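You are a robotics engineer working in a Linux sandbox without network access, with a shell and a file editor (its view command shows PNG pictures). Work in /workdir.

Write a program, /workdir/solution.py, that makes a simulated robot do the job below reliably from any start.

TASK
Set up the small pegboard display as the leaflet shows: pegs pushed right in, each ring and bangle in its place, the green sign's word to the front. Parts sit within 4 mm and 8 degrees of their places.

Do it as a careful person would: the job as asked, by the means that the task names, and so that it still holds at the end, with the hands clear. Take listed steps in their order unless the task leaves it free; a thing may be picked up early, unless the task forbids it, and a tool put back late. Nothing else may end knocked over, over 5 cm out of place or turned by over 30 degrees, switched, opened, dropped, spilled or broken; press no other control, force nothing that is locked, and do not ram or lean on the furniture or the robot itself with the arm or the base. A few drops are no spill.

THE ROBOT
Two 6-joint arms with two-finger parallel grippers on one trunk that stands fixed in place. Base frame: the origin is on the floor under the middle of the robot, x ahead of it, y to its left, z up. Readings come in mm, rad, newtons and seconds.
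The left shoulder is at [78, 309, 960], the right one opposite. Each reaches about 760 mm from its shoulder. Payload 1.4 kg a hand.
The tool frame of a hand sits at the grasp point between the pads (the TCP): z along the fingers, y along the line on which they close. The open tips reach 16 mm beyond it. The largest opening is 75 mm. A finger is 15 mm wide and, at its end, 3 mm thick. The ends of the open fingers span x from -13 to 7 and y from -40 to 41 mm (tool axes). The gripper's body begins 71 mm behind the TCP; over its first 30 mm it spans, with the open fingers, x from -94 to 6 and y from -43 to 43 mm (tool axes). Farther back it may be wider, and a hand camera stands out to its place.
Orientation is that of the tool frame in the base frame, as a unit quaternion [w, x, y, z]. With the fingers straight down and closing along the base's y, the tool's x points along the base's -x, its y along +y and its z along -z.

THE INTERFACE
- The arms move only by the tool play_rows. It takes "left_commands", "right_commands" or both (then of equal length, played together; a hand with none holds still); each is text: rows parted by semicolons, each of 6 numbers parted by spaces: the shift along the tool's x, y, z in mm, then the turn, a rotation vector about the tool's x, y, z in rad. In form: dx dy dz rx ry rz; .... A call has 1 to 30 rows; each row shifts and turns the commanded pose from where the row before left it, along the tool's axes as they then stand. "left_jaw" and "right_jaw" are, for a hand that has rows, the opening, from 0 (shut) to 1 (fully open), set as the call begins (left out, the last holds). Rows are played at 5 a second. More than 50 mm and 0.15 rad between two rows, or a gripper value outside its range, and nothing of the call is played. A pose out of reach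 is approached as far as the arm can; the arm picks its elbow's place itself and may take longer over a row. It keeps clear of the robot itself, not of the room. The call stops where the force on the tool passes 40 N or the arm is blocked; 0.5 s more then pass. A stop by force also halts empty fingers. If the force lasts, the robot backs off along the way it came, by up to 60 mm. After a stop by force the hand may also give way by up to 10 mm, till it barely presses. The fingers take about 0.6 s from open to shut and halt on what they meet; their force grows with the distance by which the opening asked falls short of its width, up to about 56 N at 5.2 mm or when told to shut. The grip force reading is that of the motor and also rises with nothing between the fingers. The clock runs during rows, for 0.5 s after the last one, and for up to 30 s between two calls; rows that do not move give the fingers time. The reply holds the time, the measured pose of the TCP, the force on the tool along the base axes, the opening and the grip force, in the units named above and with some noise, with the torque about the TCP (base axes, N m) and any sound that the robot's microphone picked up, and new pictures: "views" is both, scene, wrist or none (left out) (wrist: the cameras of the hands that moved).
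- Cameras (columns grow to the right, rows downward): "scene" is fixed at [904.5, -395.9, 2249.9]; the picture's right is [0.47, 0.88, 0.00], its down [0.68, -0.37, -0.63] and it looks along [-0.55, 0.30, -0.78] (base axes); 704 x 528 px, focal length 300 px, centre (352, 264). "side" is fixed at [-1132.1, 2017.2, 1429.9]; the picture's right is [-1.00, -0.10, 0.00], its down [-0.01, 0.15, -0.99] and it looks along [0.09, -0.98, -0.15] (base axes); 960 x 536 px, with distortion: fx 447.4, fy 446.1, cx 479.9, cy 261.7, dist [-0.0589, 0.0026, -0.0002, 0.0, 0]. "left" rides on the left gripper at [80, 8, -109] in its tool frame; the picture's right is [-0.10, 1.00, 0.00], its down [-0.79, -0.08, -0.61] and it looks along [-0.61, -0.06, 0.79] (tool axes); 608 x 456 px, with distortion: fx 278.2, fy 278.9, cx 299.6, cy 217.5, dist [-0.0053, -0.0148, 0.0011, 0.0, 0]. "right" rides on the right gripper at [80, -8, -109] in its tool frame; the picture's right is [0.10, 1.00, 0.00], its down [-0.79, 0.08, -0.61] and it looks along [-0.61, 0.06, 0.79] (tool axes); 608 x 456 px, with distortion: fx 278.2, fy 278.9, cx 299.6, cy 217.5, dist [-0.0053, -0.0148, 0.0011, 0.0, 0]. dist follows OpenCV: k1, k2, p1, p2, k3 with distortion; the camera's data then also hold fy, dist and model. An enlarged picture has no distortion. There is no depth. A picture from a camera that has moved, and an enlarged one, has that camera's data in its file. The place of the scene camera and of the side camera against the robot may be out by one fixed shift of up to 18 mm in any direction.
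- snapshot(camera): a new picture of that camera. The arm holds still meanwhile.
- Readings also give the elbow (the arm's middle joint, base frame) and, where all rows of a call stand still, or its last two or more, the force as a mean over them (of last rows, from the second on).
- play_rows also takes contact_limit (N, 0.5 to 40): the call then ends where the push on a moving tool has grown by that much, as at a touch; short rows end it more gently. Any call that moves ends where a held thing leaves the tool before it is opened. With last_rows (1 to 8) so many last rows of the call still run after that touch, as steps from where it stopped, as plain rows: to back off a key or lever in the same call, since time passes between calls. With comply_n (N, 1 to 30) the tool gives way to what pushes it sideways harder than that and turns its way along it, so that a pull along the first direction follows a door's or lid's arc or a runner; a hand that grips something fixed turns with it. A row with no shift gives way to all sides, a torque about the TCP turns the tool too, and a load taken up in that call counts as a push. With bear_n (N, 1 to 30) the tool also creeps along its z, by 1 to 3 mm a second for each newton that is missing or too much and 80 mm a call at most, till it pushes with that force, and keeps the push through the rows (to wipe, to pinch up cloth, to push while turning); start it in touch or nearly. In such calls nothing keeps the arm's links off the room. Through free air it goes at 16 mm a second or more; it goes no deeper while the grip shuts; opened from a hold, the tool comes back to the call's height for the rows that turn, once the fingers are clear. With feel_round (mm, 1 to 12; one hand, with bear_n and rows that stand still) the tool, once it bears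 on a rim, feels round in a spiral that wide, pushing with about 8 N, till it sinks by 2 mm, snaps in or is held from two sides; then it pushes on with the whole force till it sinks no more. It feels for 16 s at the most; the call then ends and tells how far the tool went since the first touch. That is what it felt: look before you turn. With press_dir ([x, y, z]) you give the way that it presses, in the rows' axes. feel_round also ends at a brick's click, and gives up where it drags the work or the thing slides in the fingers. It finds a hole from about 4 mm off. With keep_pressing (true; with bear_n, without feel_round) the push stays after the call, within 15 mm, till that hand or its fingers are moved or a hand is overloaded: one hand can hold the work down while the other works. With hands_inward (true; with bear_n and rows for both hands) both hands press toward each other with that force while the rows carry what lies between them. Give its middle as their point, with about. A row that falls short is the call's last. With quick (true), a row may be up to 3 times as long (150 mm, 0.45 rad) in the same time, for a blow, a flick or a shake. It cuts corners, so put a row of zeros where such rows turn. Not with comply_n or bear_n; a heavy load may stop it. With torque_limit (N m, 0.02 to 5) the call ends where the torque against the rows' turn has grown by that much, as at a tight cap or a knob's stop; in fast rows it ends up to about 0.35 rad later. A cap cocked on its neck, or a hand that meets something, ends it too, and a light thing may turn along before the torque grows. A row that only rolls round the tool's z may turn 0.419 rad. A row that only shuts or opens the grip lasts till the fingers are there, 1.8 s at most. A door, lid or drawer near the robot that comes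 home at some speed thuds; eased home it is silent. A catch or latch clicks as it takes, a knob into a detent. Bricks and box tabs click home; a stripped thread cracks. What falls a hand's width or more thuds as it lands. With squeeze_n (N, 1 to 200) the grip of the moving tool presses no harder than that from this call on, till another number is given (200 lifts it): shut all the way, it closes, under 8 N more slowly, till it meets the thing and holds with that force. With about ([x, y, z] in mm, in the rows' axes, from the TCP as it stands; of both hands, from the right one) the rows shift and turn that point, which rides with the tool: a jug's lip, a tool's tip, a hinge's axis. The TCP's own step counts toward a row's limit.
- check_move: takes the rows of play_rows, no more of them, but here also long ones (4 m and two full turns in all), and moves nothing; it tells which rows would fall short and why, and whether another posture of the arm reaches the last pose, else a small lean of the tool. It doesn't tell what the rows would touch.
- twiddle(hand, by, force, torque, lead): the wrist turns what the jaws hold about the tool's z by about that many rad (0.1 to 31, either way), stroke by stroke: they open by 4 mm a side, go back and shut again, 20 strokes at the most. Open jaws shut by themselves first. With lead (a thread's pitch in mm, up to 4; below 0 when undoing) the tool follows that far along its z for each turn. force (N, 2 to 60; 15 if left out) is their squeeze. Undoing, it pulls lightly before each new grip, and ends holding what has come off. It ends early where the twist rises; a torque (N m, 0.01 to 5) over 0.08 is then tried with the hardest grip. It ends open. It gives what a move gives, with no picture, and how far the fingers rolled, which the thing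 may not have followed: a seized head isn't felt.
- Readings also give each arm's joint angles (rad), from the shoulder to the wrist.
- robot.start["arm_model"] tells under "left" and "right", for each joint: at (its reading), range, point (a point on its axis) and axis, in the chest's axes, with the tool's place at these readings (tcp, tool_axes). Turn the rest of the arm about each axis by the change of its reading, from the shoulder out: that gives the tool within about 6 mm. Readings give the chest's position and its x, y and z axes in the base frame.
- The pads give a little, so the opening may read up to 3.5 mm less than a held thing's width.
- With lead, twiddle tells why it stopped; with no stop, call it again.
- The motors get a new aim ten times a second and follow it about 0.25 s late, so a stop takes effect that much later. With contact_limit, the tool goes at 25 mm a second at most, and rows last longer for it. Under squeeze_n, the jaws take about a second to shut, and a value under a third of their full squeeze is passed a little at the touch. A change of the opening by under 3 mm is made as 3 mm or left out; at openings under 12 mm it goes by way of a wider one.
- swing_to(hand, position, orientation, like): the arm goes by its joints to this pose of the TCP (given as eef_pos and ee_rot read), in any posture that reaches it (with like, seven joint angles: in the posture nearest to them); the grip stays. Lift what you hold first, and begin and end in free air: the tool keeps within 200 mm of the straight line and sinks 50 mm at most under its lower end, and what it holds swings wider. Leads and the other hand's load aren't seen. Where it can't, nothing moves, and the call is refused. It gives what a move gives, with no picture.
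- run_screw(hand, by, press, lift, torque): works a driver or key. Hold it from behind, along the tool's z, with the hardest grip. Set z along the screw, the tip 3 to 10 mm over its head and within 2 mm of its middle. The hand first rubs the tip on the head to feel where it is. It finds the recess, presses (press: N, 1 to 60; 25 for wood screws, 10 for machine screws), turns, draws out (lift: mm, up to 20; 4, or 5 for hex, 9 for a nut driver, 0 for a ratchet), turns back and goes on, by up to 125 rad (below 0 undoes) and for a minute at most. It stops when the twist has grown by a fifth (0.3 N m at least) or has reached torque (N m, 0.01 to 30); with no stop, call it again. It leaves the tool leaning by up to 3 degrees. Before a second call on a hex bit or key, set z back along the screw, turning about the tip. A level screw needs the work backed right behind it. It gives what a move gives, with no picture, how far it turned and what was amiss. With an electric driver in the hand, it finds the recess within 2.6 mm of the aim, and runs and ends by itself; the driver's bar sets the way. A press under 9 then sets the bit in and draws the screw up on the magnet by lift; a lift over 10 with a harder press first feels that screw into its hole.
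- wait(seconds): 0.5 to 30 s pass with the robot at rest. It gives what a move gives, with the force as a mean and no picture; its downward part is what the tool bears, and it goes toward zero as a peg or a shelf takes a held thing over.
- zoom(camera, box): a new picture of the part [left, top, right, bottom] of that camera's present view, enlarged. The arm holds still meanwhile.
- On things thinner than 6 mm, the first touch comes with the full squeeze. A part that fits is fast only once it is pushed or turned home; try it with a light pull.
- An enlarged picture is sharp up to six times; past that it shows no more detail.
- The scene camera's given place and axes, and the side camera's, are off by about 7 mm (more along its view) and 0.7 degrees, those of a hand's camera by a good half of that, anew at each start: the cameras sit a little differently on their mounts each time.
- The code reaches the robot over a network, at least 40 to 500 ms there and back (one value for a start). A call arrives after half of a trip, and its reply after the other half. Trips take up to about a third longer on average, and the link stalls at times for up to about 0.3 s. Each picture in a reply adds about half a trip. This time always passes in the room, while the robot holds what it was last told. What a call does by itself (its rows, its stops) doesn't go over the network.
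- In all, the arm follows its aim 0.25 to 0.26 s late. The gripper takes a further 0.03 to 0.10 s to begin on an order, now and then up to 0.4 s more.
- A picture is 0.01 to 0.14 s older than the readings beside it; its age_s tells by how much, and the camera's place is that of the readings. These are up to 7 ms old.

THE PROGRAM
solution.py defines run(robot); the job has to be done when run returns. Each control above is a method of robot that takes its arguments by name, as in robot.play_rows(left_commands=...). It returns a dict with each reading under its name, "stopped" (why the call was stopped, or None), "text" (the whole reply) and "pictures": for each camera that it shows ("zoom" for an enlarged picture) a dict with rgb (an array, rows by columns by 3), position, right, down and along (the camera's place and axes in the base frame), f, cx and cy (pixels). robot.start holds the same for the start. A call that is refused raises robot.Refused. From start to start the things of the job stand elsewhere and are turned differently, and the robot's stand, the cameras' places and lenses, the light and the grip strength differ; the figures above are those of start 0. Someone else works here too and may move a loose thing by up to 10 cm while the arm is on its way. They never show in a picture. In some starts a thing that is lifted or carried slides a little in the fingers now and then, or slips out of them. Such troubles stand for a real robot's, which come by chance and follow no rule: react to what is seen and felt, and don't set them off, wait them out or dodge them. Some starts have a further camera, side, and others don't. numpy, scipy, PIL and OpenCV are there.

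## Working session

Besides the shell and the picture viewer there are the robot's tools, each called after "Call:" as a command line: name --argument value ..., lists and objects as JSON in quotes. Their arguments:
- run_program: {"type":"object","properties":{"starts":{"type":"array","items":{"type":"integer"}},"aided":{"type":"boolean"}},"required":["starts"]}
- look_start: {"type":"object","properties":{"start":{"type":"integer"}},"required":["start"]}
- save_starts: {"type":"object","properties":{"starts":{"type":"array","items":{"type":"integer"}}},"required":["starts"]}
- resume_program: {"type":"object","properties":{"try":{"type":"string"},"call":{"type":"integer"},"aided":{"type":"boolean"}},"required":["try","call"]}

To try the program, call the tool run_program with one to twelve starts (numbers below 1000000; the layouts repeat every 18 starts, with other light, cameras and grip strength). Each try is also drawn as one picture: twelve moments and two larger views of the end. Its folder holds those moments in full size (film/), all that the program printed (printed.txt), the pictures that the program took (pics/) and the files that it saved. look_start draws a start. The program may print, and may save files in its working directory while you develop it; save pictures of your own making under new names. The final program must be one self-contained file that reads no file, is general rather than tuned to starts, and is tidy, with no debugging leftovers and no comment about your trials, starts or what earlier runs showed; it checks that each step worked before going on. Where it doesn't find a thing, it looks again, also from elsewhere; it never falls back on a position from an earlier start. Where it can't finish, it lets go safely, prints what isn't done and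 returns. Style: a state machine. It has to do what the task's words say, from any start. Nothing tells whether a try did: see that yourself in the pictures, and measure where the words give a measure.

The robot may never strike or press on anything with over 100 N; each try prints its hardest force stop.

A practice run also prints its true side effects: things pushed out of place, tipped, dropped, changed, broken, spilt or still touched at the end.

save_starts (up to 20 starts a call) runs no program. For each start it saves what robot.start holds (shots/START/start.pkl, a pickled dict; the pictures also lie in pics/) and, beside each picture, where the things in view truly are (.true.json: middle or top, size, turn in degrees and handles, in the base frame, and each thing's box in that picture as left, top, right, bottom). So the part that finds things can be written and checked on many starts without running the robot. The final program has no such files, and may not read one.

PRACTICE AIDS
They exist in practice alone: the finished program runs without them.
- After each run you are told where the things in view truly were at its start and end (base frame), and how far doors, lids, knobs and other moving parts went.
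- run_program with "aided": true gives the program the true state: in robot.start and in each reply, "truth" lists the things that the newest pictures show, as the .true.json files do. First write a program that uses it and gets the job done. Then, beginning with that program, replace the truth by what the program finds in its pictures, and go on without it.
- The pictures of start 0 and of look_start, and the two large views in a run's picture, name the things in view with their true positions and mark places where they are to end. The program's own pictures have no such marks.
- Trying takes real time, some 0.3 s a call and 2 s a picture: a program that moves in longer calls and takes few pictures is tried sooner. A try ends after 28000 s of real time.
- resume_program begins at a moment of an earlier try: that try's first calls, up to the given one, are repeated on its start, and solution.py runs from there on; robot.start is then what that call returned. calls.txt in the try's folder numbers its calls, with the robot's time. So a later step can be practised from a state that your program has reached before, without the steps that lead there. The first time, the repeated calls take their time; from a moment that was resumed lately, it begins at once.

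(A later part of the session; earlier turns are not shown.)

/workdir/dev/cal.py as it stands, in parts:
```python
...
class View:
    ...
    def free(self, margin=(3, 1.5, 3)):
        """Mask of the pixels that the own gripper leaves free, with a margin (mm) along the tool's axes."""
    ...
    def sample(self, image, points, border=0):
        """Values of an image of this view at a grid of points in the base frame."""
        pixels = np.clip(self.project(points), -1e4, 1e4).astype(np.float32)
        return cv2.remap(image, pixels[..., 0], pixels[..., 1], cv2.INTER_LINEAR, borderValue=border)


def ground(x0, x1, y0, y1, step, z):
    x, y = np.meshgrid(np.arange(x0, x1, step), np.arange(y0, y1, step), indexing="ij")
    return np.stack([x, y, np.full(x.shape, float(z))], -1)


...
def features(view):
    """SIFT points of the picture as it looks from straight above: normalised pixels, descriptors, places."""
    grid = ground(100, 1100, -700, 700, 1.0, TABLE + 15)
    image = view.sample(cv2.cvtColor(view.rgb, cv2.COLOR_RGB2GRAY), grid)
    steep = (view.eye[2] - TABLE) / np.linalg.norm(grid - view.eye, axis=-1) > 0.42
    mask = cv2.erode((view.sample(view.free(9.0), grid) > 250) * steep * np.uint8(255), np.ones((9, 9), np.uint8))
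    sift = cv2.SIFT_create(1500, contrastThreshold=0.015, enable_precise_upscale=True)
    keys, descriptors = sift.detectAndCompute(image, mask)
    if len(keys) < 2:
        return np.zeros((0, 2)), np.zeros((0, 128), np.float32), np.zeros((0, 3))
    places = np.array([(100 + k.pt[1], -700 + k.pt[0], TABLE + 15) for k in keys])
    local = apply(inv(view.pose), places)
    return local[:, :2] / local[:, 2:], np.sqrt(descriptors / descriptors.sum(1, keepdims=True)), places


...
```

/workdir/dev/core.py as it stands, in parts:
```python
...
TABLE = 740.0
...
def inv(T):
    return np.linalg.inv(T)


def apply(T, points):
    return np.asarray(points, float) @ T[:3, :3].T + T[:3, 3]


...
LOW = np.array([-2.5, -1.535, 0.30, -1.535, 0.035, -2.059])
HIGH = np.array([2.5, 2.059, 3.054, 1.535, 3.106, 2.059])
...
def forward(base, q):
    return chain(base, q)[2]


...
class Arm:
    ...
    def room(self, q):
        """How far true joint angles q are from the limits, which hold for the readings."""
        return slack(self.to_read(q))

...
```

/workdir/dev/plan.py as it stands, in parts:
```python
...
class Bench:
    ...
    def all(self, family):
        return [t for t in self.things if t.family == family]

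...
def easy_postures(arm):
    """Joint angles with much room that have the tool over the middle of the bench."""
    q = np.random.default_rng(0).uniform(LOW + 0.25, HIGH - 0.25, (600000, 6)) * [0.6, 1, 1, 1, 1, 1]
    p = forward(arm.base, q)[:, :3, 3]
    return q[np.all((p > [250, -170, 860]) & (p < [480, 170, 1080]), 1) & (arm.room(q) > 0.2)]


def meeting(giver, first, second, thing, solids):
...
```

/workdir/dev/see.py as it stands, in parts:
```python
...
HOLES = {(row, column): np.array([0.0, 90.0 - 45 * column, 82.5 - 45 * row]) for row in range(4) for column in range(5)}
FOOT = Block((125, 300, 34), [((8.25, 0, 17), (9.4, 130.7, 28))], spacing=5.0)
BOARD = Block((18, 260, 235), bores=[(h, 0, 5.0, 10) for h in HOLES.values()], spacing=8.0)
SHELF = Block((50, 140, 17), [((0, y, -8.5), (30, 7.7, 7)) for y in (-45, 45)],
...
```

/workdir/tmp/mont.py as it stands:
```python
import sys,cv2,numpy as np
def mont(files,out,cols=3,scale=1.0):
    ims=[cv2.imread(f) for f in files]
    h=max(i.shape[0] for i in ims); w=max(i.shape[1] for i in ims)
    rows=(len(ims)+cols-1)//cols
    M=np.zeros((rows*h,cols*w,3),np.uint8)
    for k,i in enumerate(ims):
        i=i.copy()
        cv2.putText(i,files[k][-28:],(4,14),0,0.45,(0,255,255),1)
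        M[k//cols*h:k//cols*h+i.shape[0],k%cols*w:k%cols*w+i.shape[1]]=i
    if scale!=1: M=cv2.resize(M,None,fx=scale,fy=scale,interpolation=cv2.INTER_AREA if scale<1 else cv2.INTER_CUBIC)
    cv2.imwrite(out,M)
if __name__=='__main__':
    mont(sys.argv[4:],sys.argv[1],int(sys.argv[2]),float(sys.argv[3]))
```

```bash
cd /workdir; cat tmp/bench.py tmp/b1.py; cat tmp/full.sh tmp/res.sh; cat tmp/build.py; ls runs/058_start38 | head -20; ls runs/058_*/sights | sed 's/.*_//' | sort | uniq -c
```

```text
"offline benchmark of fits on saved sightings"
from lg import *
import see,multiprocessing as mp
cv2.setNumThreads(1)
def load(p):
    d=sighting(p); a=list(d['args']); old=a[0]
    a[0]=RINGED if (d['kind']=='cone' and len(old.z)>8) else KINDS[d['kind']][0]
    d['shape'],d['colour'],d['start'],_,d['play'],d['reach'],d['screens'],d['frame']=a
    d['colour']=KINDS[d['kind']][1]; d['path']=p
    d['true']=None if not d['truth'] or d['E'] is None else apply(inv(d['E']),d['truth']['centre'])
    if d['true'] is not None and np.linalg.norm(d['true']-d['start'][:3,3])>20: d['true']=None
    return d
def overlay(d,poses,cols=((0,0,255),(0,255,0),(255,0,0)),label=''):
    v=d['view']; im=v.rgb[...,::-1].copy()
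    for T,c in zip(poses,cols):
        for u in outline(d['shape'],T,v,d['screens'])[1]: cv2.circle(im,(int(u[0]*8),int(u[1]*8)),8,c,-1,cv2.LINE_AA,3)
    cv2.putText(im,d['path'].split('start')[1].replace('sights/','')[:-4]+' '+label,(4,16),0,.55,(0,255,255),1)
    return im
def sheet(ims,cols,out,scale=.62):
    ims=[cv2.resize(i,(int(608*scale),int(456*scale)),interpolation=cv2.INTER_AREA) for i in ims]; ims+=[ims[0]*0]*(-len(ims)%cols)
    cv2.imwrite(out,np.vstack([np.hstack(ims[k:k+cols]) for k in range(0,len(ims),cols)]))
def pmap(f,xs):
    with mp.Pool(2) as p: return p.map(f,xs,4)
from bench import *
def one(p):
    d=load(p); v=[d['view']]; T=d['start']
    def F(S,c,r): return see_fit(d['shape'],c,S,v,d['play'],r,d['screens'],S@inv(T)@d['frame'])
    near=F(T,None,2.0); wide=F(T,d['colour'],6.0); pol=F(wide.pose,None,1.0)
    e=[np.nan if d['true'] is None else np.linalg.norm(f.pose[:3,3]-d['true']) for f in (near,wide,pol)]
    return p,d['held'],near.seen,near.support,wide.support,pol.support,np.linalg.norm(near.pose[:3,3]-pol.pose[:3,3]),np.linalg.norm(T[:3,3]-pol.pose[:3,3]),*e
import dbg; see_fit=dbg._fit
for kind in sys.argv[1:]:
    t=time.time(); R=pmap(one,sorted(glob.glob('/workdir/runs/058_*/sights/*_%s.pkl'%kind))[::1 if kind!='board' else 3])
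    for held in (False,True):
        A=np.array([r[2:] for r in R if r[1]==held and r[2]>=20])
        if len(A): print(kind,'held' if held else 'free',len(A),'blind',np.percentile(A[:,1],[2,10,50]),'colour',np.percentile(A[:,2],[2,10,50]),'err50/90',np.nanpercentile(A[:,6:],[50,90],axis=0).T.ravel(),'differ',(A[:,4]>1.5).sum())
    for r in [r for r in R if r[6]>1.5 and r[2]>=20][:14]: print('  ',r[0].split('start')[1].replace('sights/',''),r[1]*1,np.array(r[2:]))
#!/bin/bash
# usage: full.sh 'stop expression'
cat > /workdir/solution.py <<EOT
import sys; sys.path.insert(0,'/workdir/dev')
from dbg import *
def run(robot):
    begin(robot,lambda j,s: $1)
EOT
#!/bin/bash
# usage: res.sh folder call 'stop expression' ['before statement']
cat > /workdir/solution.py <<EOT
import sys; sys.path.insert(0,'/workdir/dev')
from dbg import *
def before(j):
    ${4:-pass}
def run(robot):
    resume(robot,'$1',$2,lambda j,s: $3,before)
EOT
import re,sys
head='''"""Sets up the pegboard display as the leaflet shows.

Both hand cameras first survey the bench. From these pictures the program finds the arms' true kinematics and all
parts of the kit. A state machine then takes the parts through the leaflet's steps. Each part is looked at before it
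is taken, in the hand, over its place and after it has been let go; what is amiss is searched for or done again.
"""
from contextlib import suppress
from enum import Enum, auto

'''
parts=[open('/workdir/dev/core.py').read().rstrip()+'\n']
for m in ('cal','see','find','plan','act','job'):
    parts.append(open('/workdir/dev/%s.py'%m).read().split('#BEGIN\n',1)[1].rstrip()+'\n')
open(sys.argv[1] if len(sys.argv)>1 else '/workdir/solution.py','w').write(head+''.join(parts))
calls.txt
film
film.png
log.pkl
log.txt
marks
pics
printed.txt
s0080.jpg
s0083.jpg
s0094.jpg
s0097.jpg
s0103.jpg
s0129.jpg
s0134.jpg
s0137.jpg
s0144.jpg
s0147.jpg
s0151.jpg
s0161.jpg
      5 
    294 board.pkl
     83 cone.pkl
     34 foot.pkl
     10 orange.pkl
    213 peg.pkl
      7 pink.pkl
      6 purple.pkl
     61 ring.pkl
     42 shelf.pkl
     34 sign.pkl
      1 start36/sights:
      1 start37/sights:
      1 start38/sights:
      1 start40/sights:
      1 start41/sights:
      1 start43/sights:
      6 teal.pkl
```

```bash
cd /workdir; python - <<'E'
import re
s=open('dev/cal.py').read()
s=s.replace('''    grid = ground(100, 1100, -700, 700, 1.0, TABLE + 15)
    image = view.sample(cv2.cvtColor(view.rgb, cv2.COLOR_RGB2GRAY), grid)
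    steep = (view.eye[2] - TABLE) / np.linalg.norm(grid - view.eye, axis=-1) > 0.42
    mask = cv2.erode((view.sample(view.free(9.0), grid) > 250) * steep * np.uint8(255), np.ones((9, 9), np.uint8))
    sift = cv2.SIFT_create(1500, contrastThreshold=0.015, enable_precise_upscale=True)
    keys, descriptors = sift.detectAndCompute(image, mask)
    if len(keys) < 2:
        return np.zeros((0, 2)), np.zeros((0, 128), np.float32), np.zeros((0, 3))
    places = np.array([(100 + k.pt[1], -700 + k.pt[0], TABLE + 15) for k in keys])
    local = apply(inv(view.pose), places)
    return local[:, :2] / local[:, 2:], np.sqrt(descriptors / descriptors.sum(1, keepdims=True)), places
''','''    grey, free = cv2.cvtColor(view.rgb, cv2.COLOR_RGB2GRAY), view.free(9.0)
    sift, found = cv2.SIFT_create(contrastThreshold=0.015, enable_precise_upscale=True), []
    for x, y in ((x, y) for x in (100, 600) for y in (-700, -350, 0, 350)):
        grid = ground(x - 32, x + 532, y - 32, y + 382, 1.0, TABLE + 15)
        steep = (view.eye[2] - TABLE) / np.linalg.norm(grid - view.eye, axis=-1) > 0.42
        mask = cv2.erode((view.sample(free, grid) > 250) * steep * np.uint8(255), np.ones((9, 9), np.uint8))
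        mask = np.pad(mask[32:-32, 32:-32], 32)
        if mask.any():
            keys, descriptors = sift.detectAndCompute(view.sample(grey, grid), mask)
            found += [(k.response, grid[0, 0] + [k.pt[1], k.pt[0], 0], descriptors[n]) for n, k in enumerate(keys)]
    found = sorted(found, key=lambda f: -f[0])[:1500]
    places, descriptors = np.reshape([f[1] for f in found], (-1, 3)), np.reshape([f[2] for f in found], (-1, 128))
    local = apply(inv(view.pose), places)
    return local[:, :2] / local[:, 2:], np.sqrt(descriptors / descriptors.sum(1, keepdims=True)), places
''')
open('dev/cal.py','w').write(s)
s=open('dev/plan.py').read()
s=s.replace('''    q = np.random.default_rng(0).uniform(LOW + 0.25, HIGH - 0.25, (600000, 6)) * [0.6, 1, 1, 1, 1, 1]
    p = forward(arm.base, q)[:, :3, 3]
    return q[np.all((p > [250, -170, 860]) & (p < [480, 170, 1080]), 1) & (arm.room(q) > 0.2)]
''','''    q = np.random.default_rng(0).uniform(LOW + 0.25, HIGH - 0.25, (600000, 6)) * [0.6, 1, 1, 1, 1, 1]
    p = np.vstack([forward(arm.base, part)[:, :3, 3].copy() for part in np.split(q, 60)])
    q = q[np.all((p > [250, -170, 860]) & (p < [480, 170, 1080]), 1)]
    return q[arm.room(q) > 0.2]
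''')
open('dev/plan.py','w').write(s)
s=open('dev/see.py').read()
s=s.replace("for h in HOLES.values()], spacing=8.0)","for h in HOLES.values()], spacing=4.0)")
open('dev/see.py','w').write(s)
s=open('dev/dbg.py').read()
s=s.replace("G=type(","cv2.setNumThreads(1)\nG=type(",1)
open('dev/dbg.py','w').write(s)
E
cat tmp/lg.py; cat dev/rec.py; export OMP_NUM_THREADS=1 OPENBLAS_NUM_THREADS=1; cd tmp; time python b1.py board cone ring shelf sign foot orange pink teal purple 2>&1 | cut -c1-170
```

```text
"offline access to a run: job state at a mark and arm poses at calls"
import sys; sys.path.insert(0,'/workdir/dev')
from dbg import *
import os
def at(run,call):
    f='/workdir/runs/'+run
    m=max(int(x[:-4]) for x in os.listdir(f+'/marks') if int(x[:-4])<=call)
    j,state,E,start=unmark(f,m); return j,state,E,m
def replay(run,c0,c1):
    j,state,E,m=at(run,c0)
    for e in pickle.load(open('/workdir/runs/%s/log.pkl'%run,'rb')):
        if m<e['n']<=c1:
            if 'left_eef_pos' in e['r']:
                for a in j.arms: a.update(e['r'])
            if e['n']>=c0: yield e,j

def sighting(path):
    d=pickle.load(open(path,'rb')); v=d['view']; v.rgb=cv2.imdecode(v.rgb,1); v.open=v.free(); return d
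def views_of(run):
    f='/workdir/runs/'+run; log=pickle.load(open(f+'/log.pkl','rb')); pics=sorted(glob.glob(f+'/pics/*.json'),key=lambda p:int(os.path.basename(p).split('_')[0]))
    shots=[e for e in log if e['name'] in('zoom','snapshot')]; out={}
    for e,p in zip(shots,pics[-len(shots):]):
        for e2,j in replay(run,e['n']-1,e['n']): pass
        d=json.load(open(p)); d['rgb']=cv2.imread(p[:-4]+'png')[...,::-1]
        out[e['n']]=View(next(a for a in j.arms if a.name==e['kw']['camera']),d),j
    return out
"development only: logs calls and saves state"
import pickle, time, io, numpy as np
np.set_printoptions(precision=2,suppress=True,linewidth=200)
class Rec:
    def __init__(s,robot):
        s.robot=robot; s.start=robot.start; s.Refused=robot.Refused; s.log=[]; s.n=0; s.truth=robot.start.get('truth')
    def __getattr__(s,name):
        if name.startswith('__'): raise AttributeError(name)
        f=getattr(s.robot,name)
        def g(**kw):
            s.n+=1; r=f(**kw)
            if r.get('truth'): s.truth=r['truth']
            s.log.append(dict(n=s.n,name=name,kw=kw,r={k:v for k,v in r.items() if k!='pictures'}))
            return r
        return g
    def save(s): pickle.dump(s.log,open('log.pkl','wb'))
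    def mark(s,tag,state):
        class P(pickle.Pickler):
            def persistent_id(self,o): return 'robot' if o is s else None
        with open('mark_%s.pkl'%tag,'wb') as f: P(f).dump((s.n,s.start,state))
        print('MARK',tag,s.n)
    def load(s,path):
        class U(pickle.Unpickler):
            def persistent_load(self,o): return s
        s.n,s.start,state=U(open(path,'rb')).load(); return state
board free 94 blind [0.35 0.84 0.96] colour [0.64 0.75 0.96] err50/90 [1.46 2.82 1.45 2.81 1.46 2.86] differ 5
board held 3 blind [0.92 0.93 0.94] colour [0.94 0.94 0.95] err50/90 [1.4  1.82 1.4  1.82 1.41 1.81] differ 0
   36/174_board.pkl 0 [190.     0.81   0.65   0.97   5.84   4.96   3.34   3.44   4.9 ]
   37/194_board.pkl 0 [76.    0.14  0.94  0.94  3.43  4.31  2.54  1.75  1.74]
   38/446_board.pkl 0 [272.     0.97   0.92   0.98   1.89   2.68   1.18   0.78   0.78]
   38/897_board.pkl 0 [133.     0.22   0.94   0.95   4.57   3.38   3.21   1.45   1.43]
   38/997_board.pkl 0 [72.    0.38  0.76  0.97  4.1   3.37  3.45  1.41  1.29]
cone free 54 blind [0.49 0.7  0.87] colour [0.   0.34 0.97] err50/90 [1.82 2.64 1.8  2.59 1.83 2.87] differ 3
cone held 21 blind [0.67 0.76 0.94] colour [0.   0.06 0.77] err50/90 [1.38 2.28 1.54 2.72 1.53 2.77] differ 2
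   38/864_cone.pkl 0 [130.     0.78   0.06   0.43   5.99   6.14   1.55   6.98   7.05]
   43/716_cone.pkl 0 [87.    0.31  0.99  0.8   2.92  6.19  4.13  1.78  1.35]
   43/754_cone.pkl 1 [52.    0.98  0.46  0.55  2.98  3.19  1.66  4.49  4.5 ]
   43/849_cone.pkl 1 [65.    0.94  0.06  0.55  3.44  3.51  1.2   4.56  4.56]
   43/861_cone.pkl 0 [129.     0.63   0.65   0.63   2.99   2.17   4.61   2.28   2.24]
ring free 29 blind [0.42 0.82 0.95] colour [0.47 0.86 0.92] err50/90 [2.16 2.74 2.08 2.71 2.18 2.81] differ 1
ring held 32 blind [0.94 0.95 0.97] colour [0.91 0.93 0.96] err50/90 [1.87 2.28 1.9  2.27 1.79 2.31] differ 0
   43/783_ring.pkl 0 [132.     0.     0.     0.     1.56   2.34    nan    nan    nan]
shelf free 26 blind [0.53 0.9  0.98] colour [0.83 0.89 0.96] err50/90 [1.41 2.4  1.38 2.43 1.52 2.58] differ 2
shelf held 16 blind [0.85 0.89 0.95] colour [0.79 0.83 0.95] err50/90 [1.31 1.86 1.31 2.26 1.29 2.32] differ 1
   38/563_shelf.pkl 1 [241.     0.83   0.84   0.87   1.56   3.77   1.85   2.64   2.74]
   43/618_shelf.pkl 0 [211.     0.46   0.99   0.95   1.55   2.24   2.     1.85   1.9 ]
   43/849_shelf.pkl 0 [72.    0.97  0.81  0.88  1.84  1.27  1.54  1.04  0.95]
numpy/lib/_nanfunctions_impl.py:1617: RuntimeWarning: All-NaN slice encount
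  return fnb._ureduce(a,
sign free 12 blind [0.73 0.74 0.88] colour [0.58 0.59 0.83] err50/90 [nan nan nan nan nan nan] differ 4
sign held 22 blind [0.34 0.68 0.79] colour [0.6  0.61 0.73] err50/90 [nan nan nan nan nan nan] differ 10
   38/1075_sign.pkl 1 [281.     0.11   0.8    0.85   4.78   4.15    nan    nan    nan]
   38/1080_sign.pkl 1 [82.    0.77  0.63  0.84  1.59  2.84   nan   nan   nan]
   38/1091_sign.pkl 1 [232.     0.74   0.8    0.83   4.04   3.33    nan    nan    nan]
   38/1093_sign.pkl 1 [85.    0.68  0.6   0.81  3.16  3.77   nan   nan   nan]
   38/1117_sign.pkl 0 [130.     0.73   0.91   0.99   4.33   4.38    nan    nan    nan]
   38/1171_sign.pkl 0 [136.     0.75   0.91   1.     4.73   3.83    nan    nan    nan]
   38/1189_sign.pkl 1 [83.    0.8   0.66  0.78  1.83  2.05   nan   nan   nan]
   38/1196_sign.pkl 1 [305.     0.86   0.79   0.85   2.29   1.99    nan    nan    nan]
   38/1240_sign.pkl 0 [136.     0.74   0.93   1.     4.95   3.91    nan    nan    nan]
   38/1260_sign.pkl 1 [73.    0.75  0.62  0.78  1.53  1.97   nan   nan   nan]
   38/1264_sign.pkl 1 [290.     0.8    0.8    0.87   3.71   3.63    nan    nan    nan]
   38/1269_sign.pkl 1 [73.    0.78  0.62  0.78  1.97  2.27   nan   nan   nan]
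   38/1280_sign.pkl 1 [73.    0.68  0.62  0.78  2.05  2.39   nan   nan   nan]
   38/1310_sign.pkl 0 [131.     0.74   0.92   0.99   3.74   3.12    nan    nan    nan]
foot free 34 blind [0.38 0.46 0.99] colour [0.78 0.84 0.96] err50/90 [3.27 8.4  2.96 4.22 3.38 5.15] differ 5
   36/215_foot.pkl 0 [168.     0.39   0.96   0.98   5.3    6.99   7.68   3.19   3.41]
   37/140_foot.pkl 0 [173.     0.49   0.95   0.96   7.23   8.88   8.71   1.23   1.54]
   38/129_foot.pkl 0 [147.     0.35   0.97   0.97   8.99   9.95   8.98   3.25   3.96]
   41/154_foot.pkl 0 [150.     0.45   0.92   0.91  12.35  10.1   11.12   2.68   5.27]
   43/183_foot.pkl 0 [152.     0.45   0.92   0.92   6.73  10.92   9.75   3.91   4.34]
orange free 3 blind [0.88 0.88 0.93] colour [0.62 0.63 0.65] err50/90 [2.47 2.81 2.48 2.89 2.47 2.83] differ 0
orange held 3 blind [0.86 0.86 0.87] colour [0.56 0.57 0.65] err50/90 [2.2  2.33 2.21 2.53 2.2  2.74] differ 0
pink free 3 blind [0.52 0.57 0.78] colour [0.72 0.74 0.81] err50/90 [nan nan nan nan nan nan] differ 1
pink held 4 blind [0.48 0.56 0.81] colour [0.76 0.77 0.78] err50/90 [nan nan nan nan nan nan] differ 1
   38/1017_pink.pkl 0 [137.     0.51   0.72   0.83   1.71   2.74    nan    nan    nan]
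   38/994_pink.pkl 1 [155.     0.46   0.78   0.72   3.32   4.86    nan    nan    nan]
teal free 3 blind [0.85 0.85 0.86] colour [0.78 0.78 0.8 ] err50/90 [2.81 2.95 2.45 2.64 2.73 3.05] differ 0
teal held 3 blind [0.48 0.54 0.85] colour [0.61 0.62 0.71] err50/90 [1.71 3.2  1.76 2.29 2.83 2.85] differ 1
   38/948_teal.pkl 1 [177.     0.46   0.84   0.91   3.53   4.5    0.91   2.42   2.86]
purple free 3 blind [0.7  0.73 0.85] colour [0.77 0.77 0.79] err50/90 [1.26 1.35 1.31 2.6  1.54 2.59] differ 1
purple held 3 blind [0.87 0.87 0.91] colour [0.64 0.64 0.67] err50/90 [2.01 2.42 2.23 3.48 2.26 3.56] differ 1
   38/1040_purple.pkl 1 [136.     0.93   0.67   0.75   3.39   1.86   2.01   3.79   3.88]
   38/1053_purple.pkl 0 [220.     0.7    0.77   0.89   2.26   2.23   0.66   2.92   2.86]
real	0m18.827s
user	0m32.851s
sys	0m1.735s
```

```bash
cd /workdir; sed -n '/^\[173\]/,/^\[222\]/p' runs/058_start37/log.txt | cut -c1-150 | head -60; cd runs/058_start37; ls s01[7-9]*.jpg s02[01]*.jpg; python ../../tmp/mont.py /workdir/tmp/a.png 3 0.75 $(ls s01[7-9]*.jpg s02[01]*.jpg | head -9)
```

```text
[173]   sight peg held  sup 0.96 n 140 d [ 0.4 -0.   0. ] [ 0.5 -1.1 -0.7] err [ 2.  -1.6  2. ]
[173] PLACE peg 856s
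[177]   sight board   sup 0.98 n 44 d [-0.  -0.4 -0. ] [ 0.  -0.1  0.1] err [ 0.4 -0.1 -0.5]
[177]   sight peg held  sup 0.91 n 144 d [0.  0.1 0. ] [ 0.  -0.1 -0. ] err [ 1.  -1.1  0.6]
[180]   sight board   sup 1.00 n 46 d [ 0.5 -0.2 -0.4] [-0.   0.  -0.1] err [ 0.9 -0.3 -0.9]
[180]   sight peg held  sup 0.89 n 141 d [0. 0. 0.] [-0.1 -0.2  0.1] err [ 0.9 -1.9  0.6]
[183]   sight board   sup 1.00 n 55 d [-0.8  1.6  0.1] [-0.1  0.   0.3] err [ 0.   1.2 -0.8]
[185]   settle 0.56 in 2
[186]   wiggle 4.5 [-0.4  -3.57  4.35]
[188]   sight board   sup 0.98 n 53 d [ 4.5  0.1 -0. ] [-0.2  0.6 -1. ] err [ 1.5 -0.6 -0.8]
[189]   wiggle 6.0 [-4.04 -3.12  3.07]
[191]   sight board   sup 0.98 n 66 d [2.5 1.5 0.1] [ 0.  -0.1 -1. ] err [ 1.  -0.  -0.7]
[192]   wiggle 6.7 [ 1.58 -3.32  3.43]
[194]   sight board   sup 1.00 n 59 d [ 3.5  2.5 -0.2] [-0.1  0.1 -1.3] err [ 1.5 -0.5 -0.8]
[195]   wiggle 7.4 [ 1.   -1.68  3.3 ]
[197]   sight board   sup 0.98 n 58 d [0.7 0.6 0.4] [ 0.2 -0.7 -0.7] err [ 1.1  0.2 -0.5]
[197]   entered 2.3 False [ 1.71 -4.98  2.31]
[198]   wiggle 8.1 [ 0.94 -1.49  8.2 ]
[200]   sight board   sup 1.00 n 67 d [ 0.6 -0.4 -0.3] [-0.   0.2 -0. ] err [ 1.7 -0.2 -0.8]
[201]   wiggle 4.0 [ 1.45 -1.04 14.11]
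[203]   sight board   sup 0.97 n 65 d [1.1 0.2 0.2] [-0.1  0.4 -0.1] err [ 0.8  0.  -0.6]
[203]   entered 8.0 True [ 2.38 -1.04 12.98]
[207]   grip right 0.0
[209]   settle 0.46 in 2
[212] CHECK peg 948s
[214]   sight board   sup 0.98 n 62 d [-1.1 -0.1  0.2] [ 0.2 -0.6 -0. ] err [ 1.7 -0.1  0.6]
[214]   sight peg  FAILED sup -0.01 n 150 d [-0.6 -0.5 -1. ] [ 0.3 -1.2  0.3] err [ 1.1 11.  28.3]
[214]   sight peg  FAILED sup 0.03 n 151 d [-3.9 -1.3 -1. ] [ 0.2 -1.   0.4] err [-2.2 10.1 28.3]
[218]   sight board   sup 0.99 n 98 d [-0.5 -0.3  0.9] [-0.1  0.1 -0.2] err [ 1.2 -0.4  1.5]
[218]   sight peg  FAILED sup -0.12 n 166 d [ 0.3 -0.  -0.1] [ 0.  -0.2  0.1] err [ 1.5 11.2 30. ]
[218]   sight peg  FAILED sup 0.13 n 166 d [ 0.5  0.1 -0. ] [ 0.  -0.1 -0. ] err [ 1.8 11.4 30.1]
[218]   TROUBLE the peg is not where it was ['check']
[218]   misfit 0.0 mm 0.0 deg [0. 0. 0.]
[218] RECOVER peg 959s
[218] SEARCH peg 959s
[218]   TROUBLE the peg is not where it was ['search']
[218] RECOVER peg 964s
[218] SEARCH peg 964s
[218]   TROUBLE the peg is not where it was ['search']
[218] RECOVER peg 969s
[218] SEARCH peg 969s
[218]   TROUBLE the peg is not where it was ['search']
[218] RECOVER peg 973s
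s0173.jpg
s0177.jpg
s0180.jpg
s0183.jpg
s0188.jpg
s0191.jpg
s0194.jpg
s0197.jpg
s0200.jpg
s0203.jpg
s0214.jpg
s0218.jpg
```

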